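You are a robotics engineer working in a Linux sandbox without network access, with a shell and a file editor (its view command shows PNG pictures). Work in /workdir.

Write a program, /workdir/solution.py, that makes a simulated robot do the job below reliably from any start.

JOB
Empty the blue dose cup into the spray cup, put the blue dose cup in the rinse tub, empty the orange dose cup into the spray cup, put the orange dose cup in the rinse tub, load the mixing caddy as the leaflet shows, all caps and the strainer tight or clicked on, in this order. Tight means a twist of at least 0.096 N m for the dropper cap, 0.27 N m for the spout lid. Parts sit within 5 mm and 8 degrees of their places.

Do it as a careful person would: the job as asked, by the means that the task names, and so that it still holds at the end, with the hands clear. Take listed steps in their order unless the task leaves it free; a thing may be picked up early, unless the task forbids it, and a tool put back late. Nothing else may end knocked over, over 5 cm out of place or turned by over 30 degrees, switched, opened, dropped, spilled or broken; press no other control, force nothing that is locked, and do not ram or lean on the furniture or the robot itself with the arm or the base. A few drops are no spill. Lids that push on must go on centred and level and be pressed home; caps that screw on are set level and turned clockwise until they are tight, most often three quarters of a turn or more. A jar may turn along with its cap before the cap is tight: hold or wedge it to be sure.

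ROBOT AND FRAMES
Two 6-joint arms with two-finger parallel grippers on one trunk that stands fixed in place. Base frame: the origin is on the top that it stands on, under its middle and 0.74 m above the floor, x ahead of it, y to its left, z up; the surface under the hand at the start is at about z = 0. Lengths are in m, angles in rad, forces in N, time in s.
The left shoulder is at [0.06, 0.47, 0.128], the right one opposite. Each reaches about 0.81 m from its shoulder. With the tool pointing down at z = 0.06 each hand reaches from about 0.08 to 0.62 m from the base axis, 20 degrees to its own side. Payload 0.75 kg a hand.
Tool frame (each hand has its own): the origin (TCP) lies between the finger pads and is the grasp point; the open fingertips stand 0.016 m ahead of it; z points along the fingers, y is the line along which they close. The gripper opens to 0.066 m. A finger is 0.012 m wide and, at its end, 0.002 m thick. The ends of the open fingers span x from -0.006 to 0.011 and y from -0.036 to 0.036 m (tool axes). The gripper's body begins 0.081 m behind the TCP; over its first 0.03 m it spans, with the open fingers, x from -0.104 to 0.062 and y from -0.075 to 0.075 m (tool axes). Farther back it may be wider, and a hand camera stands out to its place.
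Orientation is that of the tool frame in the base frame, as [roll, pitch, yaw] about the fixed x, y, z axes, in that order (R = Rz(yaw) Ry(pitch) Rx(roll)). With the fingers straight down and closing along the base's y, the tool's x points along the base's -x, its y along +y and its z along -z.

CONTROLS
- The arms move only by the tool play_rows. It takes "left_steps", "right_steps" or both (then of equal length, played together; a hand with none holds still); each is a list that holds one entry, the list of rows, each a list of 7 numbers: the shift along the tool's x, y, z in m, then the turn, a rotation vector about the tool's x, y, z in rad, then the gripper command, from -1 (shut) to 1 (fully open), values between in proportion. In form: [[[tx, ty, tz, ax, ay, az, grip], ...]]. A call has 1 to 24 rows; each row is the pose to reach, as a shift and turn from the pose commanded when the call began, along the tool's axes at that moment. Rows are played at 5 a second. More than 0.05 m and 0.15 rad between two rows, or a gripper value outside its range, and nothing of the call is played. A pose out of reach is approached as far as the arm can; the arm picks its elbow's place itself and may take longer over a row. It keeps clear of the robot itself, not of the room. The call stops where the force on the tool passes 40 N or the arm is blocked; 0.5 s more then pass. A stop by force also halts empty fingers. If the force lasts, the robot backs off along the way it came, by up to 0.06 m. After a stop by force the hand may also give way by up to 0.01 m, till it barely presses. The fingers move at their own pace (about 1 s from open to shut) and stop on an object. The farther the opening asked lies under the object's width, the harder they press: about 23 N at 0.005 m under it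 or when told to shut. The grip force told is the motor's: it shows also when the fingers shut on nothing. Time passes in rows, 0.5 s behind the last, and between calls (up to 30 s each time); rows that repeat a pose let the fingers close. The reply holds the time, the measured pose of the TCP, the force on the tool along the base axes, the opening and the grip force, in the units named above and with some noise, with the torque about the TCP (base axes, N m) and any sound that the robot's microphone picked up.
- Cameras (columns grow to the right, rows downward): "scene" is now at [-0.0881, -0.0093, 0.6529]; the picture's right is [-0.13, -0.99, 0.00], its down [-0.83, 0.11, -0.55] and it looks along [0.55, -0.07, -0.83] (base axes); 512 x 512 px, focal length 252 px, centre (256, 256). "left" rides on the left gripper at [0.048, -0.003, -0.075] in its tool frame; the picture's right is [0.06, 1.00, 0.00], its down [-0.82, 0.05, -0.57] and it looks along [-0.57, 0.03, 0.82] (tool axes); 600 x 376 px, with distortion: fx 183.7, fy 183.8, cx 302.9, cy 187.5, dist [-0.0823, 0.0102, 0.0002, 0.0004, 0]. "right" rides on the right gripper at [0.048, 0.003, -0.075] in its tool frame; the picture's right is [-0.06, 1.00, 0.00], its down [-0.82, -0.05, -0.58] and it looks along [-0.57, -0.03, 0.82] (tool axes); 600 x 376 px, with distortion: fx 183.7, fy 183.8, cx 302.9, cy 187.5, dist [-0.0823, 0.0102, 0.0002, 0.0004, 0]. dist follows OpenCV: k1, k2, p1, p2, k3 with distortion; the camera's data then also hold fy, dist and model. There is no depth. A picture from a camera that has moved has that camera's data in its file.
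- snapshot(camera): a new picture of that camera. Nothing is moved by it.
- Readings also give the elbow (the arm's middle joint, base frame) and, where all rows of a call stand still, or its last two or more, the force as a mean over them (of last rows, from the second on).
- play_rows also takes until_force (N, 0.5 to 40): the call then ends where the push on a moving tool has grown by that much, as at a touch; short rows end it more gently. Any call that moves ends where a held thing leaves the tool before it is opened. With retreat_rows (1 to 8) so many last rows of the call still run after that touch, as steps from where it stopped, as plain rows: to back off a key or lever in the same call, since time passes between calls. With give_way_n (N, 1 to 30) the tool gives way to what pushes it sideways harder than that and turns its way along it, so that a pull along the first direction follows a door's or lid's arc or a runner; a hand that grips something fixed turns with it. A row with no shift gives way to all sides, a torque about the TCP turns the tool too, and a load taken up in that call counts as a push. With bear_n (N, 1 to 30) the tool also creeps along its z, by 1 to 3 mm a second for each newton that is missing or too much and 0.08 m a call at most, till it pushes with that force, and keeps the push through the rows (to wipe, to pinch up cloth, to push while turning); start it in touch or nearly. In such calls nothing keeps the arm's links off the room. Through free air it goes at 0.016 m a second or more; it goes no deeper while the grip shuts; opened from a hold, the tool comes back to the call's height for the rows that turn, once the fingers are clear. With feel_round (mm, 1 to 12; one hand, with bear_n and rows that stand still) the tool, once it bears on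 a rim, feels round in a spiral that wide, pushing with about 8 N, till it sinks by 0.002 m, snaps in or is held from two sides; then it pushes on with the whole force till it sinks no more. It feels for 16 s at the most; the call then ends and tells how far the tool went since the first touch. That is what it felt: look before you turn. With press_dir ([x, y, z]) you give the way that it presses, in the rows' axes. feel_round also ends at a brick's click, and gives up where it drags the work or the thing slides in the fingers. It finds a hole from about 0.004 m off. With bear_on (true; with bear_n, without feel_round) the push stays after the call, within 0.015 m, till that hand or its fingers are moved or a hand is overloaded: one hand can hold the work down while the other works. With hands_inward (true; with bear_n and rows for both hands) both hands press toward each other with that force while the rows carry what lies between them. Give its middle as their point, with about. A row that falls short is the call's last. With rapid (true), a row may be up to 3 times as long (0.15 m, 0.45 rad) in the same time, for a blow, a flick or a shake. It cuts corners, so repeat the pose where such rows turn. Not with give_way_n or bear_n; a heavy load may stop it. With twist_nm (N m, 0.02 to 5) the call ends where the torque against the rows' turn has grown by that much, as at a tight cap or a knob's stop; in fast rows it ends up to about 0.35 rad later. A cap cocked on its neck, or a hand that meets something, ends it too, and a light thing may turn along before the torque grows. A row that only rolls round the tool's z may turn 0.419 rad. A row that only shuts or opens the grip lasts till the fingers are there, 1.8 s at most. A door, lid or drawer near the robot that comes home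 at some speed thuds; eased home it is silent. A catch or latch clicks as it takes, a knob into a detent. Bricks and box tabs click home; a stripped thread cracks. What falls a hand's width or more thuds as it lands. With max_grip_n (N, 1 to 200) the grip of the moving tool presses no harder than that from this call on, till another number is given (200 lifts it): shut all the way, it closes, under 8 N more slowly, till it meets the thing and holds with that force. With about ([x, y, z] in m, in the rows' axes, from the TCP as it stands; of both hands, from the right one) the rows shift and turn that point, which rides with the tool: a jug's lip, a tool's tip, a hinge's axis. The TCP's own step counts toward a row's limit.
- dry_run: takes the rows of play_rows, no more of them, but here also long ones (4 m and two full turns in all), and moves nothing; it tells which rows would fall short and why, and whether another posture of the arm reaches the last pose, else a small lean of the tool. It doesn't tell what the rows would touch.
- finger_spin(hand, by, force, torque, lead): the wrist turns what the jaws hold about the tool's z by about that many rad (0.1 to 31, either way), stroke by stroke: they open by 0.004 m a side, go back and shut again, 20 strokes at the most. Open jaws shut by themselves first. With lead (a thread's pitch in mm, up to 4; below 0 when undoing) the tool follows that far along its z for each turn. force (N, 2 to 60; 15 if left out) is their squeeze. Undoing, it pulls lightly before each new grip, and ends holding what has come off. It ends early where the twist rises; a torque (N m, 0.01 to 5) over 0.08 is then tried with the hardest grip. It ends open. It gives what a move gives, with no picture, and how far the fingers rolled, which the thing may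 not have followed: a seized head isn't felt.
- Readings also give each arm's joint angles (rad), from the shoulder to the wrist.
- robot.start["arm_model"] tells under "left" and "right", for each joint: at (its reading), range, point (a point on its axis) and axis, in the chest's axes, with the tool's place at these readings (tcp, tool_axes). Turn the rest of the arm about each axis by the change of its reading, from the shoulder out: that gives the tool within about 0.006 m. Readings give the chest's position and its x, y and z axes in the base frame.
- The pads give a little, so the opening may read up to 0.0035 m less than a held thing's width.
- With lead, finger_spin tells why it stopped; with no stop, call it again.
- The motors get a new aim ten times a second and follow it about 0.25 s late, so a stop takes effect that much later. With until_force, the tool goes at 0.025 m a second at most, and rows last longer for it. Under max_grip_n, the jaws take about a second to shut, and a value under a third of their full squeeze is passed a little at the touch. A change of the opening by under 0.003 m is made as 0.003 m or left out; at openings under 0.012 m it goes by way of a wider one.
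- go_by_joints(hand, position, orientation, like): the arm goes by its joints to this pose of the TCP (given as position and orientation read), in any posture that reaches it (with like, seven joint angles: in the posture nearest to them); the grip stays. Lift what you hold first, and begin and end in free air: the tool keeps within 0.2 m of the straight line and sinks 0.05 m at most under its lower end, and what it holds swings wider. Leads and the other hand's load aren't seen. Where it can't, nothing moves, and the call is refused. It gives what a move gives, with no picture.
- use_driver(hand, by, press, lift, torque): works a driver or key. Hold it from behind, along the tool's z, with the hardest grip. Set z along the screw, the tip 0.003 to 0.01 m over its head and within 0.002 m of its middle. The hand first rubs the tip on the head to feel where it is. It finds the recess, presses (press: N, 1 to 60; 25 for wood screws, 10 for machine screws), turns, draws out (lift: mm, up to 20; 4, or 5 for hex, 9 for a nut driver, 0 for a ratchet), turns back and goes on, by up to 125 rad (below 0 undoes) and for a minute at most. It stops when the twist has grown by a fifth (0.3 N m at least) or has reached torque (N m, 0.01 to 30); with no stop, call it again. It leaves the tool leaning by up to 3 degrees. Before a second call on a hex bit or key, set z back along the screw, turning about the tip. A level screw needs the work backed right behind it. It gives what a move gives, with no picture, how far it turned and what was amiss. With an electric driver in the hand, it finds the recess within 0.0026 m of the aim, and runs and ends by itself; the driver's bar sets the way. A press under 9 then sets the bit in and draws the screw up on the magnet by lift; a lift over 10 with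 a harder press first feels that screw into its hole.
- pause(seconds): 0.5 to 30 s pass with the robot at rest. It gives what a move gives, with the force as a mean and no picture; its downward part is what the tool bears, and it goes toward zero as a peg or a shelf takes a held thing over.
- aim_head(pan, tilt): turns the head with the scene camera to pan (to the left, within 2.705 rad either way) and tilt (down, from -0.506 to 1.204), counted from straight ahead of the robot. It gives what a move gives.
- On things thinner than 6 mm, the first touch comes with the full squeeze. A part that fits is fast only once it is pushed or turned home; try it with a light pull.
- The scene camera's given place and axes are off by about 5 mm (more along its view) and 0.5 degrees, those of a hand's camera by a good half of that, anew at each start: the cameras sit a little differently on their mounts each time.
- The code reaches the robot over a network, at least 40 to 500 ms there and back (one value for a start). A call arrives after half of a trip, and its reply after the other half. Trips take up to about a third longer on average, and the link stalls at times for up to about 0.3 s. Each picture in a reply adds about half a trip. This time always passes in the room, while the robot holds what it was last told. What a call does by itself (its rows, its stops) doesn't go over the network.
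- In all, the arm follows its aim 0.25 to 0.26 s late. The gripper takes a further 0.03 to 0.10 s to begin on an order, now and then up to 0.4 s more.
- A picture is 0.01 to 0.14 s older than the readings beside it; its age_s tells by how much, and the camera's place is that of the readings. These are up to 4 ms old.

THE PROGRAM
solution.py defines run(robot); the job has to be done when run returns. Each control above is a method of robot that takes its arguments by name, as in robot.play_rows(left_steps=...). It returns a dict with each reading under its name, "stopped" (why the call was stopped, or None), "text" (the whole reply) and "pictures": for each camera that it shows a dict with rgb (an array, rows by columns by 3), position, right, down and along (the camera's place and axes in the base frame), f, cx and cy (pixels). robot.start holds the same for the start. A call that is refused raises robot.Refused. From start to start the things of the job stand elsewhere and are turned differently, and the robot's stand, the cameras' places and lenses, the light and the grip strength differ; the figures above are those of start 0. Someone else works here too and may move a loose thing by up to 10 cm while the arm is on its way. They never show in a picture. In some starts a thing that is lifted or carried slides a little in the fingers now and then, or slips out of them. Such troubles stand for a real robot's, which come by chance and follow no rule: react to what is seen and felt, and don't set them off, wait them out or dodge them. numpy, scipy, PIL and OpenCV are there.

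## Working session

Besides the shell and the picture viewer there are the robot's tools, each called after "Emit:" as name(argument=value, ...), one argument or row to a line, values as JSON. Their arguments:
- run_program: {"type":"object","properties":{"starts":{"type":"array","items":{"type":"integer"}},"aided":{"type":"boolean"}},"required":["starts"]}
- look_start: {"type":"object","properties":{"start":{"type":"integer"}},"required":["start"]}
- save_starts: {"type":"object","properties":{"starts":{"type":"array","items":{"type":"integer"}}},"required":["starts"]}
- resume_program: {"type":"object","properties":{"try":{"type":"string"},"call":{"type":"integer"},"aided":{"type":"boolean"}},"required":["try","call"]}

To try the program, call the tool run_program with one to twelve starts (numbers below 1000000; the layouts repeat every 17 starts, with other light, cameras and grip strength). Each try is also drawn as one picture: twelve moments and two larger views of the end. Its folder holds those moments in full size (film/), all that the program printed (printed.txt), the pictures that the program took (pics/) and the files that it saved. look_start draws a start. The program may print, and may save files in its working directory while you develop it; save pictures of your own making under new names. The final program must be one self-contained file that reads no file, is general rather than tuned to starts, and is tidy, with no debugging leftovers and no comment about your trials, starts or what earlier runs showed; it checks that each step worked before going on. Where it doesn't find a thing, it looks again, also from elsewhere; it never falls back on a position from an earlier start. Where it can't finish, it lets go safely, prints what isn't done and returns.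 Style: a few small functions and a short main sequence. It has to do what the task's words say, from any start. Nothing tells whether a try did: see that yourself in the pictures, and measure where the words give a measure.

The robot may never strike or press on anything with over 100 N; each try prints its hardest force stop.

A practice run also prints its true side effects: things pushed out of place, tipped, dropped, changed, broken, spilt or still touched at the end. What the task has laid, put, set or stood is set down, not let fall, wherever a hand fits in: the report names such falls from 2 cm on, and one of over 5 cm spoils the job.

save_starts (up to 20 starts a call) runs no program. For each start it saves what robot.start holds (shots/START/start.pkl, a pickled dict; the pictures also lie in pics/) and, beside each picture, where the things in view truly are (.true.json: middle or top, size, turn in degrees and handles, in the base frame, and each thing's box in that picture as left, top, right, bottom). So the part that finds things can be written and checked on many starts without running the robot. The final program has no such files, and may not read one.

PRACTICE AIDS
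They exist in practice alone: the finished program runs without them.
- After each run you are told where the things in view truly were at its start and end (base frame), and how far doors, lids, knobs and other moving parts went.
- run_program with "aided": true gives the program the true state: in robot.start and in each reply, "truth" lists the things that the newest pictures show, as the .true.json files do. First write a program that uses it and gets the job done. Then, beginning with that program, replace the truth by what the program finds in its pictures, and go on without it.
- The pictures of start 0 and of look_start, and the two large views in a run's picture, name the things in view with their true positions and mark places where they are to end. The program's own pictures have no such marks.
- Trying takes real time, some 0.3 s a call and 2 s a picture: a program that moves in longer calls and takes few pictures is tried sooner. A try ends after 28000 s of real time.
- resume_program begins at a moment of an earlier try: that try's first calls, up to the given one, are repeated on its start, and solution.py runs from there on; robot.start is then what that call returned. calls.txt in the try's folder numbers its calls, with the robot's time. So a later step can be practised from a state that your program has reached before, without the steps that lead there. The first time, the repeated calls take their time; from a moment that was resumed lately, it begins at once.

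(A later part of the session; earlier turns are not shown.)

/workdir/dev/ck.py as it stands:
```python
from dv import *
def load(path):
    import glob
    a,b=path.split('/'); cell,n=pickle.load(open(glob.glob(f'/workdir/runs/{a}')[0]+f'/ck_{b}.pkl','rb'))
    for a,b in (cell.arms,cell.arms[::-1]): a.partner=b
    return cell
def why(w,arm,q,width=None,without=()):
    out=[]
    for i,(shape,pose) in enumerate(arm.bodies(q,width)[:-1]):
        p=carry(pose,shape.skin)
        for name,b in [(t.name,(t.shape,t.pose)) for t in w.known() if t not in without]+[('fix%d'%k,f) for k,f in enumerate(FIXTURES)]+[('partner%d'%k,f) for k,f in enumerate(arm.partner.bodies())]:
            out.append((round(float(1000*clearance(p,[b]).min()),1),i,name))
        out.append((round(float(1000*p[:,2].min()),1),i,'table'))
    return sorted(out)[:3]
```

```bash
cd /workdir; cat dev/pr1.py; python3 - <<'E'
import pickle
r=pickle.load(open('runs/038_start1/res.pkl','rb'))
print(len(r))
for a,t in r[:151]:
    print(a[0],a[1],a[2],round(float(a[3]),2),round(float(a[4]),1), '|', t.replace('\n',' ')[:150])
E
```

```text
from ck import *
def cands():
    out=[]
    for ckp in ('037_start1/6','037_start6/6'):
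        c=load(ckp); w=c.world; t=w['paint']; arm=w.arms[1]
        for h in (14,30,46,62,88):
          for g in grips('paint',h,9 if h<80 else 4,(45,-45,60,-60,75,-75,90,-90,105,-105,120,-120,135,-135),slack=8):
            tools=t.pose@AZIMUTHS@g.pose; cost=holding_costs(w,arm,t,Seat(None,t.pose),g.pose,g.opening)
            for i in np.nonzero(np.isfinite(cost))[0]:
                out.append((ckp,h,round(np.arctan2(-g.pose[0,2],-g.pose[2,2])/DEG),round(tools[i,2,1],2),round(cost[i],1),g.opening,arm.nominal_tool(arm.joints_to(np.array([tools[i]@shift(z=-.12),tools[i]])))))
    return out
def run(robot):
    cell=Cell(robot); arm=cell.arms[1]; res=[]
    C=pickle.load(open('/workdir/dev/cands.pkl','rb'))
    for x in C:
        rows=np.c_[gap(arm.nominal_tool(arm.command),x[-1]),np.full(2,2*x[-2]/OPENING-1)]
        try: r=robot.dry_run(right_steps=[rows.tolist()]); s=r['text']
        except robot.Refused as e: s='REFUSED '+str(e)
        res.append((x,s))
    pickle.dump(res,open('res.pkl','wb')); print({k:str(v)[:300] for k,v in r.items()})
if __name__=='__main__':
    C=cands(); print(len(C)); pickle.dump(C,open('cands.pkl','wb'))
151
037_start1/6 14 75 0.34 1.6 | right hand would fall short: row 2 (row 2: the arm would meet the robot's body; short by 0.051 m and 0.0 rad; no clear posture reaches the last pose f
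037_start1/6 14 -75 -0.34 1.5 | right hand would fall short: row 2 (row 2: the arm would meet the robot's body; short by 0.053 m and 0.0 rad; no clear posture reaches the last pose f
037_start1/6 14 90 0.34 1.3 | right hand would fall short: row 2 (row 2: the arm would meet the robot's body; short by 0.034 m and 0.0 rad; no clear posture reaches the last pose f
037_start1/6 14 -90 -0.34 1.4 | right hand would fall short: row 2 (row 2: the arm would meet the robot's body; short by 0.038 m and 0.0 rad; no clear posture reaches the last pose f
037_start1/6 14 105 0.34 1.3 | right hand would fall short: row 2 (row 2: the arm would meet the robot's body; short by 0.018 m and 0.0 rad; no clear posture reaches the last pose f
037_start1/6 14 105 0.17 0.6 | right hand would fall short: row 2 (row 2: the arm would meet the robot's body; short by 0.036 m and 0.0 rad; no clear posture reaches the last pose f
037_start1/6 14 -105 -0.34 1.6 | right hand would fall short: row 2 (row 2: the arm would meet the robot's body; short by 0.023 m and 0.0 rad; no clear posture reaches the last pose f
037_start1/6 14 -105 -0.17 0.9 | right hand would fall short: row 2 (row 2: the arm would meet the robot's body; short by 0.042 m and 0.0 rad; no clear posture reaches the last pose f
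037_start1/6 14 -120 0.0 1.2 | right hand would fall short: row 2 (row 2: the arm would meet the robot's body; short by 0.036 m and 0.0 rad; no clear posture reaches the last pose f
037_start1/6 14 -120 -0.17 1.0 | right hand would fall short: row 2 (row 2: the arm would meet the robot's body; short by 0.024 m and 0.0 rad; no clear posture reaches the last pose f
037_start1/6 14 -135 0.0 1.6 | right hand would fall short: row 2 (row 2: the arm would meet the robot's body; short by 0.012 m and 0.0 rad; no clear posture reaches the last pose f
037_start1/6 14 -135 -0.17 1.4 | right hand would fall short: row 2 (row 2: the arm would meet the robot's body; short by 0.007 m and 0.0 rad; no clear posture reaches the last pose f
037_start1/6 30 -45 -0.34 1.6 | right hand would fall short: row 2 (row 2: the arm would meet the robot's body; short by 0.078 m and 0.0 rad; no clear posture reaches the last pose f
037_start1/6 30 -60 -0.34 1.6 | right hand would fall short: row 2 (row 2: the arm would meet the robot's body; short by 0.061 m and 0.0 rad; no clear posture reaches the last pose f
037_start1/6 30 75 0.34 1.7 | right hand would fall short: row 2 (row 2: the arm would meet the robot's body; short by 0.053 m and 0.0 rad; no clear posture reaches the last pose f
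037_start1/6 30 -75 -0.34 1.5 | right hand would fall short: row 2 (row 2: the arm would meet the robot's body; short by 0.055 m and 0.0 rad; no clear posture reaches the last pose f
037_start1/6 30 90 0.34 1.4 | right hand would fall short: row 2 (row 2: the arm would meet the robot's body; short by 0.044 m and 0.0 rad; no clear posture reaches the last pose f
037_start1/6 30 -90 -0.34 1.5 | right hand would fall short: row 2 (row 2: the arm would meet the robot's body; short by 0.046 m and 0.0 rad; no clear posture reaches the last pose f
037_start1/6 30 105 0.34 1.3 | right hand would fall short: row 2 (row 2: the arm would meet the robot's body; short by 0.033 m and 0.0 rad; no clear posture reaches the last pose f
037_start1/6 30 -105 -0.34 1.6 | right hand would fall short: row 2 (row 2: the arm would meet the robot's body; short by 0.036 m and 0.0 rad; no clear posture reaches the last pose f
037_start1/6 30 120 0.34 1.4 | right hand would fall short: row 2 (row 2: the arm would meet the robot's body; short by 0.025 m and 0.0 rad; no clear posture reaches the last pose f
037_start1/6 30 120 0.17 0.5 | right hand would fall short: row 2 (row 2: the arm would meet the robot's body; short by 0.037 m and 0.0 rad; no clear posture reaches the last pose f
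037_start1/6 30 120 -0.0 0.5 | right hand would fall short: row 2 (row 2: the arm would meet the robot's body; short by 0.057 m and 0.0 rad; no clear posture reaches the last pose f
037_start1/6 30 -120 -0.17 0.9 | right hand would fall short: row 2 (row 2: the arm would meet the robot's body; short by 0.044 m and 0.0 rad; no clear posture reaches the last pose f
037_start1/6 30 135 -0.17 0.7 | right hand would fall short: row 2 (row 2: the arm would meet the robot's body; short by 0.042 m and 0.0 rad; no clear posture reaches the last pose f
037_start1/6 30 135 -0.34 1.6 | right hand would fall short: row 2 (row 2: the arm would meet the robot's body; short by 0.046 m and 0.0 rad; no clear posture reaches the last pose f
037_start1/6 30 -135 0.0 1.6 | right hand would fall short: row 2 (row 2: the arm would meet the robot's body; short by 0.036 m and 0.0 rad; no clear posture reaches the last pose f
037_start1/6 30 -135 -0.17 1.4 | right hand would fall short: row 2 (row 2: the arm would meet the robot's body; short by 0.027 m and 0.0 rad; no clear posture reaches the last pose f
037_start1/6 46 -45 -0.34 1.5 | right hand would fall short: row 2 (row 2: the arm would meet the robot's body; short by 0.07 m and 0.0 rad; no clear posture reaches the last pose fr
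037_start1/6 46 -60 -0.34 1.6 | right hand would fall short: row 2 (row 2: the arm would meet the robot's body; short by 0.056 m and 0.0 rad; no clear posture reaches the last pose f
037_start1/6 46 75 0.34 1.7 | right hand would fall short: row 2 (row 2: the arm would meet the robot's body; short by 0.048 m and 0.0 rad; no clear posture reaches the last pose f
037_start1/6 46 -75 -0.34 1.5 | right hand would fall short: row 2 (row 2: the arm would meet the robot's body; short by 0.05 m and 0.0 rad; no clear posture reaches the last pose fr
037_start1/6 46 90 0.34 1.4 | right hand would fall short: row 2 (row 2: the arm would meet the robot's body; short by 0.045 m and 0.0 rad; no clear posture reaches the last pose f
037_start1/6 46 -90 -0.34 1.5 | right hand would fall short: row 2 (row 2: the arm would meet the robot's body; short by 0.047 m and 0.0 rad; no clear posture reaches the last pose f
037_start1/6 46 105 0.34 1.4 | right hand would fall short: row 2 (row 2: the arm would meet the robot's body; short by 0.041 m and 0.0 rad; no clear posture reaches the last pose f
037_start1/6 46 -105 -0.34 1.6 | right hand would fall short: row 2 (row 2: the arm would meet the robot's body; short by 0.044 m and 0.0 rad; no clear posture reaches the last pose f
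037_start1/6 46 120 0.34 1.4 | right hand would fall short: row 2 (row 2: the arm would meet the robot's body; short by 0.036 m and 0.0 rad; no clear posture reaches the last pose f
037_start1/6 46 120 0.17 0.6 | right hand would fall short: row 2 (row 2: the arm would meet the robot's body; short by 0.057 m and 0.0 rad; no clear posture reaches the last pose f
037_start1/6 46 -120 -0.17 1.1 | right hand would fall short: row 2 (row 2: the arm would meet the robot's body; short by 0.06 m and 0.0 rad; no clear posture reaches the last pose fr
037_start1/6 46 -135 -0.17 1.3 | right hand would fall short: row 2 (row 2: the arm would meet the robot's body; short by 0.047 m and 0.0 rad; no clear posture reaches the last pose f
037_start1/6 62 -45 -0.34 1.4 | right hand would fall short: row 2 (row 2: the arm would meet the robot's body; short by 0.059 m and 0.0 rad; no clear posture reaches the last pose f
037_start1/6 62 -60 -0.34 1.5 | right hand would fall short: row 2 (row 2: the arm would meet the robot's body; short by 0.053 m and 0.0 rad; no clear posture reaches the last pose f
037_start1/6 62 75 0.34 1.7 | right hand would fall short: row 2 (row 2: the arm would meet the robot's body; short by 0.043 m and 0.0 rad; no clear posture reaches the last pose f
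037_start1/6 62 -75 -0.34 1.5 | right hand would fall short: row 2 (row 2: the arm would meet the robot's body; short by 0.044 m and 0.0 rad; no clear posture reaches the last pose f
037_start1/6 62 90 0.34 1.4 | right hand would fall short: row 2 (row 2: the arm would meet the robot's body; short by 0.044 m and 0.0 rad; no clear posture reaches the last pose f
037_start1/6 62 -90 -0.34 1.5 | right hand would fall short: row 2 (row 2: the arm would meet the robot's body; short by 0.046 m and 0.0 rad; no clear posture reaches the last pose f
037_start1/6 62 105 0.34 1.4 | right hand would fall short: row 2 (row 2: the arm would meet the robot's body; short by 0.045 m and 0.0 rad; no clear posture reaches the last pose f
037_start1/6 62 -105 -0.34 1.7 | right hand would fall short: row 2 (row 2: the arm would meet the robot's body; short by 0.046 m and 0.0 rad; no clear posture reaches the last pose f
037_start1/6 62 120 0.34 1.4 | right hand would fall short: row 2 (row 2: the arm would meet the robot's body; short by 0.046 m and 0.0 rad; no clear posture reaches the last pose f
037_start1/6 62 -135 -0.17 1.3 | right hand would fall short: row 2 (row 2: the arm would meet the robot's body; short by 0.065 m and 0.0 rad; no clear posture reaches the last pose f
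037_start1/6 88 90 0.34 1.7 | right hand would fall short: row 2 (row 2: the arm would meet the robot's body; short by 0.039 m and 0.0 rad; no clear posture reaches the last pose f
037_start6/6 14 -60 0.34 1.7 | right hand would fall short: row 1, 2 (row 1: joint 6 at its end (1 is at the shoulder); short by 0.126 m and 1.204 rad; no clear posture reaches the 
037_start6/6 14 75 -0.17 0.9 | right hand would fall short: row 2 (row 2: the arm would meet the robot's body; short by 0.033 m and 0.0 rad; no clear posture reaches the last pose f
037_start6/6 14 75 -0.34 1.6 | right hand would fall short: row 2 (row 2: the arm would meet the robot's body; short by 0.005 m and 0.0 rad; no clear posture reaches the last pose f
037_start6/6 14 -75 0.17 1.0 | right hand would fall short: row 1, 2 (row 1: joint 6 at its end (1 is at the shoulder); short by 0.091 m and 0.977 rad; no clear posture reaches the 
037_start6/6 14 -75 0.34 1.5 | right hand would fall short: row 1, 2 (row 1: joint 6 at its end (1 is at the shoulder); short by 0.107 m and 1.1 rad; no clear posture reaches the la
037_start6/6 14 90 0.17 0.8 | right hand would fall short: row 2 (row 2: the arm would meet the robot's body; short by 0.065 m and 0.0 rad; no clear posture reaches the last pose f
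037_start6/6 14 90 0.0 0.4 | right hand would fall short: row 2 (row 2: the arm would meet the robot's body; short by 0.032 m and 0.0 rad; no clear posture reaches the last pose f
037_start6/6 14 90 -0.17 0.6 | right hand would fall short: row 2 (row 2: the arm would meet the robot's body; short by 0.005 m and 0.0 rad; no clear posture reaches the last pose f
037_start6/6 14 90 -0.34 1.3 | every row is in reach
037_start6/6 14 -90 -0.0 0.7 | right hand would fall short: row 2 (row 2: the arm would meet the robot's body; short by 0.054 m and 2.81 rad; no clear posture reaches the last pose 
037_start6/6 14 -90 0.17 0.8 | right hand would fall short: row 2 (row 2: joint 6 at its end (1 is at the shoulder); short by 0.023 m and 1.187 rad; no clear posture reaches the las
037_start6/6 14 -90 0.34 1.4 | right hand would fall short: row 2 (row 2: joint 6 at its end (1 is at the shoulder); short by 0.026 m and 1.379 rad; another posture of the arm reach
037_start6/6 14 105 0.34 1.5 | right hand would fall short: row 2 (row 2: the arm would meet the robot's body; short by 0.035 m and 0.0 rad; no clear posture reaches the last pose f
037_start6/6 14 105 0.17 0.6 | right hand would fall short: row 2 (row 2: the arm would meet the robot's body; short by 0.019 m and 0.0 rad; no clear posture reaches the last pose f
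037_start6/6 14 105 0.0 0.2 | every row is in reach
037_start6/6 14 105 -0.17 0.4 | every row is in reach
037_start6/6 14 105 -0.34 1.3 | every row is in reach
037_start6/6 14 -105 -0.0 0.8 | right hand would fall short: row 1, 2 (row 1: joint 6 at its end (1 is at the shoulder); short by 0.045 m and 0.593 rad; no clear posture reaches the 
037_start6/6 14 -105 0.17 0.8 | every row is in reach
037_start6/6 14 -105 0.34 1.6 | every row is in reach
037_start6/6 14 -105 -0.17 1.7 | right hand would fall short: row 1, 2 (row 1: joint 6 at its end (1 is at the shoulder); short by 0.026 m and 0.349 rad; no clear posture reaches the 
037_start6/6 14 -120 -0.0 1.2 | right hand would fall short: row 1, 2 (row 1: joint 6 at its end (1 is at the shoulder); short by 0.038 m and 0.506 rad; another posture of the arm re
037_start6/6 14 -120 0.17 1.0 | every row is in reach
037_start6/6 14 -135 -0.0 1.4 | right hand would fall short: row 1, 2 (row 1: joint 6 at its end (1 is at the shoulder); short by 0.034 m and 0.436 rad; another posture of the arm re
037_start6/6 14 -135 0.17 1.3 | every row is in reach
037_start6/6 30 75 -0.34 1.6 | right hand would fall short: row 2 (row 2: the arm would meet the robot's body; short by 0.024 m and 0.0 rad; no clear posture reaches the last pose f
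037_start6/6 30 -75 0.34 1.5 | right hand would fall short: row 1, 2 (row 1: joint 6 at its end (1 is at the shoulder); short by 0.113 m and 1.134 rad; no clear posture reaches the 
037_start6/6 30 90 0.0 0.6 | right hand would fall short: row 2 (row 2: the arm would meet the robot's body; short by 0.062 m and 0.0 rad; no clear posture reaches the last pose f
037_start6/6 30 90 -0.17 0.6 | right hand would fall short: row 2 (row 2: the arm would meet the robot's body; short by 0.032 m and 0.0 rad; no clear posture reaches the last pose f
037_start6/6 30 90 -0.34 1.3 | every row is in reach
037_start6/6 30 -90 0.17 0.8 | right hand would fall short: row 2 (row 2: the arm would meet the robot's body; short by 0.049 m and 2.583 rad; no clear posture reaches the last pose
037_start6/6 30 -90 0.34 1.4 | right hand would fall short: row 2 (row 2: joint 6 at its end (1 is at the shoulder); short by 0.028 m and 1.449 rad; no clear posture reaches the las
037_start6/6 30 105 0.34 1.6 | right hand would fall short: row 2 (row 2: the arm would meet the robot's body; short by 0.077 m and 0.0 rad; no clear posture reaches the last pose f
037_start6/6 30 105 0.17 0.7 | right hand would fall short: row 2 (row 2: the arm would meet the robot's body; short by 0.055 m and 0.0 rad; no clear posture reaches the last pose f
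037_start6/6 30 105 0.0 0.3 | right hand would fall short: row 2 (row 2: the arm would meet the robot's body; short by 0.031 m and 0.0 rad; no clear posture reaches the last pose f
037_start6/6 30 105 -0.17 0.4 | right hand would fall short: row 2 (row 2: the arm would meet the robot's body; short by 0.004 m and 0.0 rad; no clear posture reaches the last pose f
037_start6/6 30 105 -0.34 1.3 | every row is in reach
037_start6/6 30 -105 -0.0 0.7 | right hand would fall short: row 1, 2 (row 1: joint 6 at its end (1 is at the shoulder); short by 0.048 m and 0.611 rad; no clear posture reaches the 
037_start6/6 30 -105 0.17 0.7 | right hand would fall short: row 2 (row 2: the arm would meet the robot's body; short by 0.016 m and 0.0 rad; no clear posture reaches the last pose f
037_start6/6 30 -105 0.34 1.5 | every row is in reach
037_start6/6 30 120 0.34 1.4 | right hand would fall short: row 2 (row 2: the arm would meet the robot's body; short by 0.017 m and 0.0 rad; no clear posture reaches the last pose f
037_start6/6 30 120 0.17 0.5 | right hand would fall short: row 2 (row 2: the arm would meet the robot's body; short by 0.009 m and 0.0 rad; no clear posture reaches the last pose f
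037_start6/6 30 120 0.0 0.2 | every row is in reach
037_start6/6 30 120 -0.17 0.4 | every row is in reach
037_start6/6 30 120 -0.34 1.3 | every row is in reach
037_start6/6 30 -120 -0.0 1.1 | right hand would fall short: row 1, 2 (row 1: joint 6 at its end (1 is at the shoulder); short by 0.041 m and 0.524 rad; no clear posture reaches the 
037_start6/6 30 -120 0.17 0.9 | every row is in reach
037_start6/6 30 135 0.0 0.3 | every row is in reach
037_start6/6 30 -135 -0.0 1.4 | right hand would fall short: row 1, 2 (row 1: joint 6 at its end (1 is at the shoulder); short by 0.036 m and 0.436 rad; another posture of the arm re
037_start6/6 30 -135 0.17 1.2 | every row is in reach
037_start6/6 46 75 -0.34 1.6 | right hand would fall short: row 2 (row 2: the arm would meet the robot's body; short by 0.036 m and 0.0 rad; no clear posture reaches the last pose f
037_start6/6 46 -75 0.34 1.5 | right hand would fall short: row 1, 2 (row 1: joint 6 at its end (1 is at the shoulder); short by 0.119 m and 1.169 rad; no clear posture reaches the 
037_start6/6 46 90 -0.17 0.7 | right hand would fall short: row 2 (row 2: the arm would meet the robot's body; short by 0.053 m and 0.0 rad; no clear posture reaches the last pose f
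037_start6/6 46 90 -0.34 1.3 | right hand would fall short: row 2 (row 2: the arm would meet the robot's body; short by 0.024 m and 0.0 rad; no clear posture reaches the last pose f
037_start6/6 46 -90 0.17 1.2 | right hand would fall short: row 2 (row 2: the arm would meet the robot's body; short by 0.061 m and 3.176 rad; no clear posture reaches the last pose
037_start6/6 46 -90 0.34 1.4 | right hand would fall short: row 2 (row 2: the arm would meet the robot's body; short by 0.047 m and 2.461 rad; no clear posture reaches the last pose
037_start6/6 46 105 0.17 0.8 | right hand would fall short: row 2 (row 2: the arm would meet the robot's body; short by 0.084 m and 0.0 rad; no clear posture reaches the last pose f
037_start6/6 46 105 0.0 0.3 | right hand would fall short: row 2 (row 2: the arm would meet the robot's body; short by 0.06 m and 0.0 rad; no clear posture reaches the last pose fr
037_start6/6 46 105 -0.17 0.5 | right hand would fall short: row 2 (row 2: the arm would meet the robot's body; short by 0.033 m and 0.0 rad; no clear posture reaches the last pose f
037_start6/6 46 105 -0.34 1.3 | right hand would fall short: row 2 (row 2: the arm would meet the robot's body; short by 0.011 m and 0.0 rad; no clear posture reaches the last pose f
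037_start6/6 46 -105 -0.0 0.7 | right hand would fall short: row 1, 2 (row 1: joint 6 at its end (1 is at the shoulder); short by 0.052 m and 0.628 rad; no clear posture reaches the 
037_start6/6 46 -105 0.17 0.8 | right hand would fall short: row 2 (row 2: the arm would meet the robot's body; short by 0.035 m and 0.0 rad; no clear posture reaches the last pose f
037_start6/6 46 -105 0.34 1.5 | right hand would fall short: row 2 (row 2: the arm would meet the robot's body; short by 0.015 m and 0.0 rad; no clear posture reaches the last pose f
037_start6/6 46 120 0.34 1.5 | right hand would fall short: row 2 (row 2: the arm would meet the robot's body; short by 0.059 m and 0.0 rad; no clear posture reaches the last pose f
037_start6/6 46 120 0.17 0.5 | right hand would fall short: row 2 (row 2: the arm would meet the robot's body; short by 0.046 m and 0.0 rad; no clear posture reaches the last pose f
037_start6/6 46 120 0.0 0.2 | right hand would fall short: row 2 (row 2: the arm would meet the robot's body; short by 0.027 m and 0.0 rad; no clear posture reaches the last pose f
037_start6/6 46 120 -0.17 0.4 | right hand would fall short: row 2 (row 2: the arm would meet the robot's body; short by 0.015 m and 0.0 rad; no clear posture reaches the last pose f
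037_start6/6 46 120 -0.34 1.3 | right hand would fall short: row 2 (row 2: the arm would meet the robot's body; short by 0.008 m and 0.0 rad; no clear posture reaches the last pose f
037_start6/6 46 -120 -0.0 1.1 | right hand would fall short: row 1, 2 (row 1: joint 6 at its end (1 is at the shoulder); short by 0.043 m and 0.541 rad; no clear posture reaches the 
037_start6/6 46 -120 0.17 0.9 | right hand would fall short: row 2 (row 2: the arm would meet the robot's body; short by 0.019 m and 0.0 rad; no clear posture reaches the last pose f
037_start6/6 46 -120 -0.17 8.0 | right hand would fall short: row 1, 2 (row 1: joint 6 at its end (1 is at the shoulder); short by 0.024 m and 0.297 rad; no clear posture reaches the 
037_start6/6 46 135 0.0 0.3 | right hand would fall short: row 2 (row 2: the arm would meet the robot's body; short by 0.013 m and 0.0 rad; no clear posture reaches the last pose f
037_start6/6 46 -135 -0.0 1.4 | right hand would fall short: row 1, 2 (row 1: joint 6 at its end (1 is at the shoulder); short by 0.037 m and 0.454 rad; no clear posture reaches the 
037_start6/6 46 -135 0.17 1.2 | right hand would fall short: row 2 (row 2: the arm would meet the robot's body; short by 0.012 m and 0.0 rad; no clear posture reaches the last pose f
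037_start6/6 62 75 -0.34 1.9 | right hand would fall short: row 2 (row 2: the arm would meet the robot's body; short by 0.043 m and 0.0 rad; no clear posture reaches the last pose f
037_start6/6 62 90 -0.34 1.3 | right hand would fall short: row 2 (row 2: the arm would meet the robot's body; short by 0.035 m and 0.0 rad; no clear posture reaches the last pose f
037_start6/6 62 -90 0.34 1.4 | right hand would fall short: row 2 (row 2: the arm would meet the robot's body; short by 0.052 m and 2.74 rad; no clear posture reaches the last pose 
037_start6/6 62 105 -0.17 0.5 | right hand would fall short: row 2 (row 2: the arm would meet the robot's body; short by 0.055 m and 0.0 rad; no clear posture reaches the last pose f
037_start6/6 62 105 -0.34 1.3 | right hand would fall short: row 2 (row 2: the arm would meet the robot's body; short by 0.029 m and 0.0 rad; no clear posture reaches the last pose f
037_start6/6 62 -105 0.17 0.8 | right hand would fall short: row 2 (row 2: the arm would meet the robot's body; short by 0.054 m and 0.0 rad; no clear posture reaches the last pose f
037_start6/6 62 -105 0.34 1.5 | right hand would fall short: row 2 (row 2: the arm would meet the robot's body; short by 0.029 m and 0.0 rad; no clear posture reaches the last pose f
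037_start6/6 62 120 0.34 1.6 | right hand would fall short: row 2 (row 2: the arm would meet the robot's body; short by 0.099 m and 0.0 rad; no clear posture reaches the last pose f
037_start6/6 62 120 0.17 0.6 | right hand would fall short: row 2 (row 2: the arm would meet the robot's body; short by 0.085 m and 0.0 rad; no clear posture reaches the last pose f
037_start6/6 62 120 0.0 0.2 | right hand would fall short: row 2 (row 2: the arm would meet the robot's body; short by 0.058 m and 0.0 rad; no clear posture reaches the last pose f
037_start6/6 62 120 -0.17 0.4 | right hand would fall short: row 2 (row 2: the arm would meet the robot's body; short by 0.037 m and 0.0 rad; no clear posture reaches the last pose f
037_start6/6 62 120 -0.34 1.3 | right hand would fall short: row 2 (row 2: the arm would meet the robot's body; short by 0.024 m and 0.0 rad; no clear posture reaches the last pose f
037_start6/6 62 -120 -0.0 1.0 | right hand would fall short: row 1, 2 (row 1: joint 6 at its end (1 is at the shoulder); short by 0.046 m and 0.559 rad; no clear posture reaches the 
037_start6/6 62 -120 0.17 0.8 | right hand would fall short: row 2 (row 2: the arm would meet the robot's body; short by 0.037 m and 0.0 rad; no clear posture reaches the last pose f
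037_start6/6 62 -120 0.34 1.8 | right hand would fall short: row 2 (row 2: the arm would meet the robot's body; short by 0.025 m and 0.0 rad; no clear posture reaches the last pose f
037_start6/6 62 -120 -0.17 8.0 | right hand would fall short: row 1, 2 (row 1: joint 6 at its end (1 is at the shoulder); short by 0.026 m and 0.314 rad; no clear posture reaches the 
037_start6/6 62 135 0.0 0.3 | right hand would fall short: row 2 (row 2: the arm would meet the robot's body; short by 0.039 m and 0.0 rad; no clear posture reaches the last pose f
037_start6/6 62 -135 -0.0 1.4 | right hand would fall short: row 1, 2 (row 1: joint 6 at its end (1 is at the shoulder); short by 0.039 m and 0.471 rad; no clear posture reaches the 
037_start6/6 62 -135 0.17 1.2 | right hand would fall short: row 2 (row 2: the arm would meet the robot's body; short by 0.029 m and 0.0 rad; no clear posture reaches the last pose f
037_start6/6 88 90 -0.34 1.5 | right hand would fall short: row 2 (row 2: the arm would meet the robot's body; short by 0.046 m and 0.0 rad; no clear posture reaches the last pose f
037_start6/6 88 105 -0.34 1.5 | right hand would fall short: row 2 (row 2: the arm would meet the robot's body; short by 0.046 m and 0.0 rad; no clear posture reaches the last pose f
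037_start6/6 88 120 -0.17 0.6 | right hand would fall short: row 2 (row 2: the arm would meet the robot's body; short by 0.074 m and 0.0 rad; no clear posture reaches the last pose f
037_start6/6 88 120 -0.34 1.4 | right hand would fall short: row 2 (row 2: the arm would meet the robot's body; short by 0.046 m and 0.0 rad; no clear posture reaches the last pose f
037_start6/6 88 -120 0.17 1.0 | right hand would fall short: row 2 (row 2: the arm would meet the robot's body; short by 0.074 m and 0.0 rad; no clear posture reaches the last pose f
037_start6/6 88 -135 -0.0 1.4 | right hand would fall short: row 1, 2 (row 1: joint 6 at its end (1 is at the shoulder); short by 0.044 m and 0.506 rad; no clear posture reaches the 
037_start6/6 88 -135 0.17 1.2 | right hand would fall short: row 2 (row 2: the arm would meet the robot's body; short by 0.063 m and 0.0 rad; no clear posture reaches the last pose f
```

```bash
cd /workdir; cat src/p2b_things.py src/p5_motion.py
```

```text
def dose_cup(colour):
    return Lathe((0, 0, 0, colour), (14, 0, 0.5, colour), (17.6, 44, 0, colour), (0, 44, 0, colour))


def bottle(radius, shoulder, neck_foot, neck_radius, collar_top, height, colour, collar, *labels):
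    return Lathe((0, 0, 0, colour), (radius, 0, 2.5, colour), *((radius, z, 0, band) for z, band in labels),
                 (radius, shoulder, 3, colour), (neck_radius, neck_foot, 0, collar), (neck_radius, collar_top, 0, colour),
                 (neck_radius, height, 0.3, colour), (0, height, 0, colour))


def plain_cap(radius, height, colour):
    return Lathe((0, 0, 0, colour), (radius, 0, 0.3, colour), (radius, height, 1, colour), (0, height, 0, colour))


@dataclass
class Thread:
    """The cap that belongs on a jar, how far it overlaps the jar when set on and when tight, and the twist to reach."""
    cap: str
    loose: float
    tight: float
    torque: float


HOLES = {"reducer": (0.038, 0.080, 0.0265, 0.008), "gloss": (0.038, -0.005, 0.022, 0.008),
         "paint": (0.038, -0.080, 0.019, 0.008), "spray cup": (-0.038, 0.0, 0.027, 0.008)}
FLATS = {
    "caddy": Block(*levels(160, 250, 0, 32), SLATE, BLACK, tuple(HOLES.values())),
    "cup board": Block(*levels(250, 180, 0, 8), WOOD, WOOD),
    "bottle board": Block(*levels(250, 160, 0, 8), WOOD, WOOD),
    "rinse tub": Tub(160, 90, 22, 4, PURPLE),
    "leaflet": Block((0, 0, 190, -210, 210), (266, 130, 134, -210, 210), WHITE, WHITE),
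}
PARTS = {
    "reducer": bottle(25.6, 122.3, 128.5, 11.6, 137.7, 148, WHITE, ORANGE, (40, GREY), (100, WHITE)),
    "gloss": bottle(21.1, 92.4, 98.5, 10.6, 107.8, 118, SKY, BLUE, (31.5, GREY), (70, SKY)),
    "paint": bottle(18.1, 70.5, 77.5, 9.6, 86.5, 97, WHITE, BLACK),
    "spray cup": ClearCup(26, 82, 44),
    "blue dose cup": dose_cup(BLUE),
    "orange dose cup": dose_cup(ORANGE),
    "spout lid": Lathe((0, 0, 0, GREY), (29.9, 0, 0.5, GREY), (29.9, 13.8, 1, GREY), (20, 13.8, 0, GREY), (16, 20, 0, GREY),
                       (10, 20, 0, GREY), (10, 34, 0.3, GREY), (6.5, 34, 0, BLACK), (0, 34, 0, BLACK)),
    "orange cap": plain_cap(14.65, 19, ORANGE),
    "blue cap": plain_cap(13.65, 19, BLUE),
    "black cap": plain_cap(12.65, 19, BLACK),
    "dust cap": plain_cap(13.7, 28.3, RED),
    "strainer": Lathe((0, 0, 0, YELLOW), (6.1, 0, 0.5, YELLOW), (6.1, 13.3, 0, YELLOW), (8.5, 13.3, 0, YELLOW),
                      (8.5, 22.3, 0.3, YELLOW), (0, 22.3, 0, YELLOW)),
}
BOTTLES, DROPPER_CAPS = ("reducer", "gloss", "paint"), ("orange cap", "blue cap", "black cap")
THREADS = {**{jar: Thread(cap, 10.5 * MM, 14.5 * MM, 0.17) for jar, cap in zip(BOTTLES, DROPPER_CAPS)},
           "spray cup": Thread("spout lid", 6 * MM, 10.5 * MM, 0.31)}
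SHAPES = {**FLATS, **PARTS, **{"capped " + jar: Capped(PARTS[jar], PARTS[thread.cap], PARTS[jar].height - thread.tight)
                               for jar, thread in THREADS.items()}}
DOSE_CUPS = ("blue dose cup", "orange dose cup")
OPEN_CUPS = (*DOSE_CUPS, "spray cup", "capped spray cup")
FINGERS = [(sign, Block((z0, x0, x1, *sorted((sign * y0, sign * y1))), (z1, x2, x3, *sorted((sign * y2, sign * y3))), spacing=spacing))
           for sign in (1, -1) for z0, x0, x1, y0, y1, z1, x2, x3, y2, y3, spacing in
           ((-45, -23, 25, 6, 27, 16, -3, 10.5, 0, 3, (30, 30, 7)), (-78, -24, 24, 6, 28, -45, -23, 25, 6, 27, 25))]
HAND_BLOCKS = [Block((z0, x0, x1, -half, half), (z1, x2, x3, -half, half)) for z0, x0, x1, z1, x2, x3, half in
               ((-97, -28, 28, -77, -28, 28, 75), (-133, -80, -25, -113, -111, -25, 22), (-113, -111, -70, -94, -104, -96, 22),
                (-93, 28, 63, -72, 28, 63, 12), (-130, -37, 20, -97, -37, 20, 20), (-215, -32, 36, -130, -36, 38, 36))]
FOREARM_BLOCK = Block((-30, -28, 28, -36, 36), (325, -28, 28, -36, 36), spacing=35)
UPPER_ARM_BLOCK = Block((0, -25, 25, -45, 45), (320, -25, 80, -45, 45), spacing=30)
PEDESTAL = Lathe((0, 0, 0, BLACK), (106, 0, 0, BLACK), (106, 9, 0, BLACK), (72, 9, 0, BLACK), (72, 160, 0, BLACK), (0, 160, 0, BLACK))
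POLE_FOOT, POLE = plain_cap(52, 30, SLATE), Block((0, -34, 34, -30, 30), (560, -125, -80, -24, 24))
FIXTURES = [(PEDESTAL, shift(*place[:2])) for place in SHOULDERS.values()] + [(POLE_FOOT, shift()), (POLE, shift())]
TABLE_LOW, TABLE_HIGH = np.array([-0.04, -0.70]), np.array([0.72, 0.54])
FLOOR_HEIGHTS = {"caddy": 0.032, "cup board": 0.008, "bottle board": 0.008, "rinse tub": 0.004}
STANDING_OR_LYING = ((False, [0]), (True, np.arange(0, 360, 15) * DEG))
WAYS_TO_REST = {**{name: ((False, np.arange(-24, 25, 4) * DEG),) for name in FLATS},
                "rinse tub": ((False, np.arange(-90, 90, 6) * DEG),), "spout lid": STANDING_OR_LYING[:1]}


# ---------------------------------------------------------------- moving an arm

STIFFNESS = np.array([43, 265, 227, 10, 37, 10])
HOME = np.array([0, -0.45, 1.65, 0, 1.9, 0])


def subdivided(waypoints, pace):
    """The joint waypoints after the first, with more between them so that the tool steps no farther than the pace."""
    steps = []
    for start, end in zip(waypoints[:-1], waypoints[1:]):
        tools = link_poses(np.linspace(start, end, 9))[2]
        ways = gap(tools[:-1], tools[1:])
        count = 8 * max(norm(ways[:, :3]).max(), norm(ways[:, 3:]).max() / 3, np.abs(end - start).max() / 50) / pace
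        steps.append(np.linspace(start, end, int(count) + 2)[1:])
    return np.concatenate(steps)


def straight(start, end, spacing=0.01):
    """Poses on the straight way from one pose to another, the first left out."""
    way = gap(start, end)
    count = int(max(norm(way[:3]), norm(way[3:]) / 8) / spacing) + 1
    return start @ nudge(np.linspace(0, 1, count + 1)[1:, None] * way)


def told_tool(reply, side):
    return pose_of(reply[side + "_position"], Rotation.from_euler("xyz", reply[side + "_orientation"]).as_matrix())


class Arm(ArmModel):
    """Drives an arm so that it comes to rest where it should, in spite of its joints' friction."""

    def __init__(self, robot, belief, name):
        super().__init__(belief, name, inverse(told_tool(robot.start, name)) @ told_camera(robot.start["pictures"][name]))
        self.robot, self.opening, self.learned, self.snaps = robot, OPENING, np.zeros((2, 6)), 0
        self.read(robot.start)
        self.partner = self.command = self.stopped = self.grip = None

    def read(self, reply):
        self.q = joints_for(inverse(self.told_shoulder) @ told_tool(reply, self.name))
        self.width, self.reply = reply[self.name + "_width"], reply
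        self.snaps += "snap" in reply["text"].partition("heard:")[2]

    def nominal_tool(self, q):
        return self.told_shoulder @ link_poses(q)[2]

    def take_command(self):
        """Makes the robot's commanded pose known again by commanding the pose that the arm has."""
        self.command = np.minimum(self.q, JOINTS_HIGH + 0.03)
        tool = self.nominal_tool(self.command)
        with suppress(self.robot.Refused):
            self.read(self.robot.go_by_joints(hand=self.name, position=tool[:3, 3].tolist(), like=self.reply[self.name + "_joint angles"],
                                              orientation=Rotation.from_matrix(tool[:3, :3]).as_euler("xyz").tolist()))

    def send(self, commands, **options):
        """Plays joint commands as rows; false if the robot stopped on the way."""
        commands = subdivided([self.command, *commands], 0.044)
        for first in range(0, len(commands), 24):
            batch = commands[first:first + 24]
            rows = np.c_[gap(self.nominal_tool(self.command), self.nominal_tool(batch)), np.full(len(batch), 2 * self.opening / OPENING - 1)]
            self.read(self.robot.play_rows(**{self.name + "_steps": [rows.tolist()]}, **options))
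            self.partner.read(self.reply)
            self.command = batch[-1]
            if self.reply["stopped"] or "out of reach" in self.reply["text"]:
                self.stopped = self.reply["stopped"] or "out of reach"
                self.take_command()
                return False
        return True

    def lead(self, q, way):
        """How far a command has to lie beyond each joint to move it down (-1), to hold it (0) or to move it up (1)."""
        shoulder = max(0.015 * np.sin(q[1] + q[2]) + 0.018 * np.sin(q[1] + UPPER_BEND), 0.004)
        sag = np.array([0, -shoulder, -0.008, 0, 0, 0]) + self.learned[0]
        friction = np.array([0.003, 0.9 * shoulder, 0.008, 0.002, 0.003, 0.003]) + self.learned[1]
        return sag + way * friction

    def jacobian(self):
        """Shift and turn of the TCP, in the base's axes, for each joint."""
        tools = self.nominal_tool(self.q + 1e-6 * np.eye(7, 6))
        return np.kron(np.eye(2), tools[-1, :3, :3]) @ gap(tools[-1], tools[:-1]).T / 1e-6

    def follow(self, waypoints, pace=0.035, free=True, push=None, **options):
        """Goes through joint waypoints. In free air it learns the friction; in touch it can keep pushing with a force."""
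        bias = 0 if push is None else self.jacobian()[:3].T @ push / STIFFNESS
        least = np.array([0.5, 0.7, 0.7, 1, 1, 2]) * (0.001 if push is None else 0.004)
        way, previous, commands = np.zeros(6), self.q, []
        for q in subdivided([self.q, *waypoints], pace):
            moves = np.abs(q - previous) > least
            way, previous = np.where(moves, np.sign(q - previous), way), np.where(moves, q, previous)
            commands.append(q + self.lead(q, way) + bias)
        arrived = self.send(commands + commands[-1:] * 2 + [q + self.lead(q, 0) + bias], **options)
        if arrived and free and push is None:
            self.learned = np.clip(self.learned + np.array([0.3 * way ** 2, 0.12 * way]) * (q - self.q), [[-0.04], [-0.003]], [[0.04], [0.004]])
        return arrived

    def go(self, waypoints, pace, **options):
        if not self.follow(waypoints, pace, **options):
            raise Trouble(f"the {self.name} arm was stopped: {self.stopped}")

    def glide(self, tool, pace=0.02, **options):
        """Moves the tool on a straight line."""
        path = self.joints_to(straight(self.tool, tool, min(pace, 0.01)))
        if (limit_room(path) < -0.05).any():
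            raise Trouble(f"the {self.name} arm cannot reach there")
        self.go(path, pace, **options)

    def settle(self, tool, tolerance, point=(0, 0, 0), pace=0.02):
        """Goes straight to a pose and corrects until a point of the tool is near enough to where it should be; height counts half."""
        for _ in range(6):
            self.glide(tool, pace)
            miss = carry(self.tool, np.array([point])) - carry(tool, np.array([point]))
            if norm(miss[0] * (1, 1, 0.5)) < tolerance and norm(gap(tool, self.tool)[3:]) < 15 * tolerance:
                break

    def set_fingers(self, opening, force=200):
        self.opening = np.clip(opening, 0, OPENING)
        self.send([self.command] * 4, max_grip_n=force)


def limit_room(q):
    """How far joints stay inside their limits; an elbow that is too straight counts less, as it hardly moves the hand."""
    over_low = np.maximum(q - JOINTS_LOW, (q - JOINTS_LOW) * (1, 1, 0.25, 1, 1, 1))
    return np.minimum(over_low, JOINTS_HIGH - q).min(-1)


def room(world, arm, q, width=None, load=None, without=()):
    """For each set of joint readings, the gap between the arm, with a load (thing, pose in the tool), and all else."""
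    bodies = arm.bodies(q, width)[:-1]
    points = [carry(pose, shape.skin) for shape, pose in bodies]
    padding = [np.full(len(shape.skin), 0 if i < len(FINGERS) else 5 * MM) for i, (shape, _) in enumerate(bodies)]
    without = [*without, world.load_of(arm)]
    if load:
        points.append(carry(arm.tool_at(q) @ load[1], load[0].shape.skin))
        padding.append(np.zeros(len(load[0].shape.skin)))
        without.append(load[0])
    points = np.concatenate(points, -2)
    gaps = np.minimum(clearance(points, world.bodies(without) + arm.partner.bodies()), points[..., 2] - world.unseen_height)
    return (np.minimum(gaps, TABLE_HIGH[0] - points[..., 0]) - np.concatenate(padding)).min(-1)


def effort(start, end):
    return norm((end - start) * (1, 1, 0.8, 0.4, 0.4, 0.2))


def levelled(arm, path, load_pose):
    """A joint path with the tool turned as little as is needed to keep its load upright."""
    tools = arm.tool_at(path)
    loads = tools @ load_pose
    righting = Rotation.from_rotvec(unit(np.cross(loads[:, :3, 2], UP)) * tilt_of(loads)[:, None])
    return arm.joints_to(pose_of(tools[:, :3, 3], righting.as_matrix() @ tools[:, :3, :3]))


def detours(arm, goal):
    """Ways round, the short ones first: up from the start, in toward the arm's easy reach, and out and down to the goal."""
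    random, ends, routes = np.random.default_rng(0), arm.tool_at(np.array([arm.q, goal])), []
    shoulder = arm.told_shoulder[:3, 3]
    easy = shoulder + 0.36 * unit((ends[:, :3, 3].mean(0) - shoulder) * (1, 1, 0)) + 0.08 * UP
    for _ in range(300):
        lifted = shift(z=random.uniform(0, 0.16, 2)) @ ends
        drawn_in = shift(*(random.random() * (random.normal(easy, 0.05) - lifted[:, :3, 3])).T) @ lifted
        stops = arm.joints_to(np.array([lifted[0], *drawn_in, lifted[1]]))
        routes.append([q for q in stops if random.random() < 0.65 and limit_room(q) > -0.05] or [HOME])
    yield from sorted(routes, key=lambda route: effort(np.array([arm.q, *route]), np.array([*route, goal])).sum())


def plan_path(world, arm, goal, load, wanted):
    """A joint path to a goal that keeps a cup upright and, but for its ends, keeps a wanted gap to everything."""
    if limit_room(goal) < -0.05:
        return None
    margin = room(world, arm, np.array([arm.q, goal]), load=load) - 2 * MM
    if margin[1] < -8 * MM:
        return None
    for route in chain([[]], detours(arm, goal)):
        path = subdivided([arm.q, *route, goal], 0.02)
        if load and load[0].name in OPEN_CUPS:
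            path = levelled(arm, path, load[1])
            if limit_room(path).min() < -0.05 or np.abs(np.diff([arm.q, *path], axis=0)).max() > 0.5:
                continue
        places = arm.tool_at(path)[:, :3, 3]
        from_ends = norm(places[:, None] - [arm.tool[:3, 3], places[-1]])
        needed = np.minimum((margin + 0.2 * np.maximum(from_ends - 0.01, 0)).min(-1), wanted)
        if all((room(world, arm, path[first::4], load=load) >= needed[first::4]).all() for first in range(min(4, len(path)))):
            return path if load and load[0].name in OPEN_CUPS else [*route, goal]
    return None


def travel(world, arm, *goals):
    """Moves an arm by its joints, round all that stands in the way, to the first of some goals that it can get to."""
    load = world.load_of(arm) and (world.load_of(arm), world.load_of(arm).local_pose)
    for wanted, goal in product((0.02, 0.007), goals):
        path = plan_path(world, arm, goal, load, wanted)
        if path is not None:
            return arm.go(path, 0.022 if load or wanted < 0.02 else 0.035)
    raise Trouble(f"no clear way for the {arm.name} arm")


def viewpoints(world, arm, target, distance, earlier, side):
    """Joint readings from which the hand's camera sees a point, from a given side, and if possible unlike earlier ones."""
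    tilt, heading, roll, farther = grid(np.array([5, 20, 35, 50, 62, 75]) * DEG, np.arange(0, 360, 30) * DEG,
                                        np.arange(0, 360, 45) * DEG, [1, 1.4, 2]).T
    q = arm.joints_to(shift(*target) @ turn(Z, heading) @ turn(Y, np.pi - tilt) @ turn(Z, roll) @ shift(-0.02, 0, -distance * farther))
    costs = effort(arm.q, q) + 8 * farther + np.where((limit_room(q) > 0.05) & (np.abs(q[:, 3::2]) < (1.7, 2.3)).all(-1), 0, np.inf)
    if side is not None:
        costs[unit(arm.camera_at(q)[:, :3, 3] - target) @ side < 0.65] = np.inf
    if len(earlier):
        costs -= 2 * norm(q[:, None] - np.array(earlier)).min(-1).clip(0, 1.5)
    bodies = [(shape, pose) for shape, pose in world.bodies() + arm.partner.bodies()
              if shape.distance(carry(inverse(pose), target[None])) > 0.012]
    for candidate in q[np.argsort(costs)[:np.isfinite(costs).sum()]]:
        if not hidden(arm.camera_at(candidate)[:3, 3], target[None], bodies, 0.01)[0] and room(world, arm, candidate) > 0.02:
            yield candidate
```

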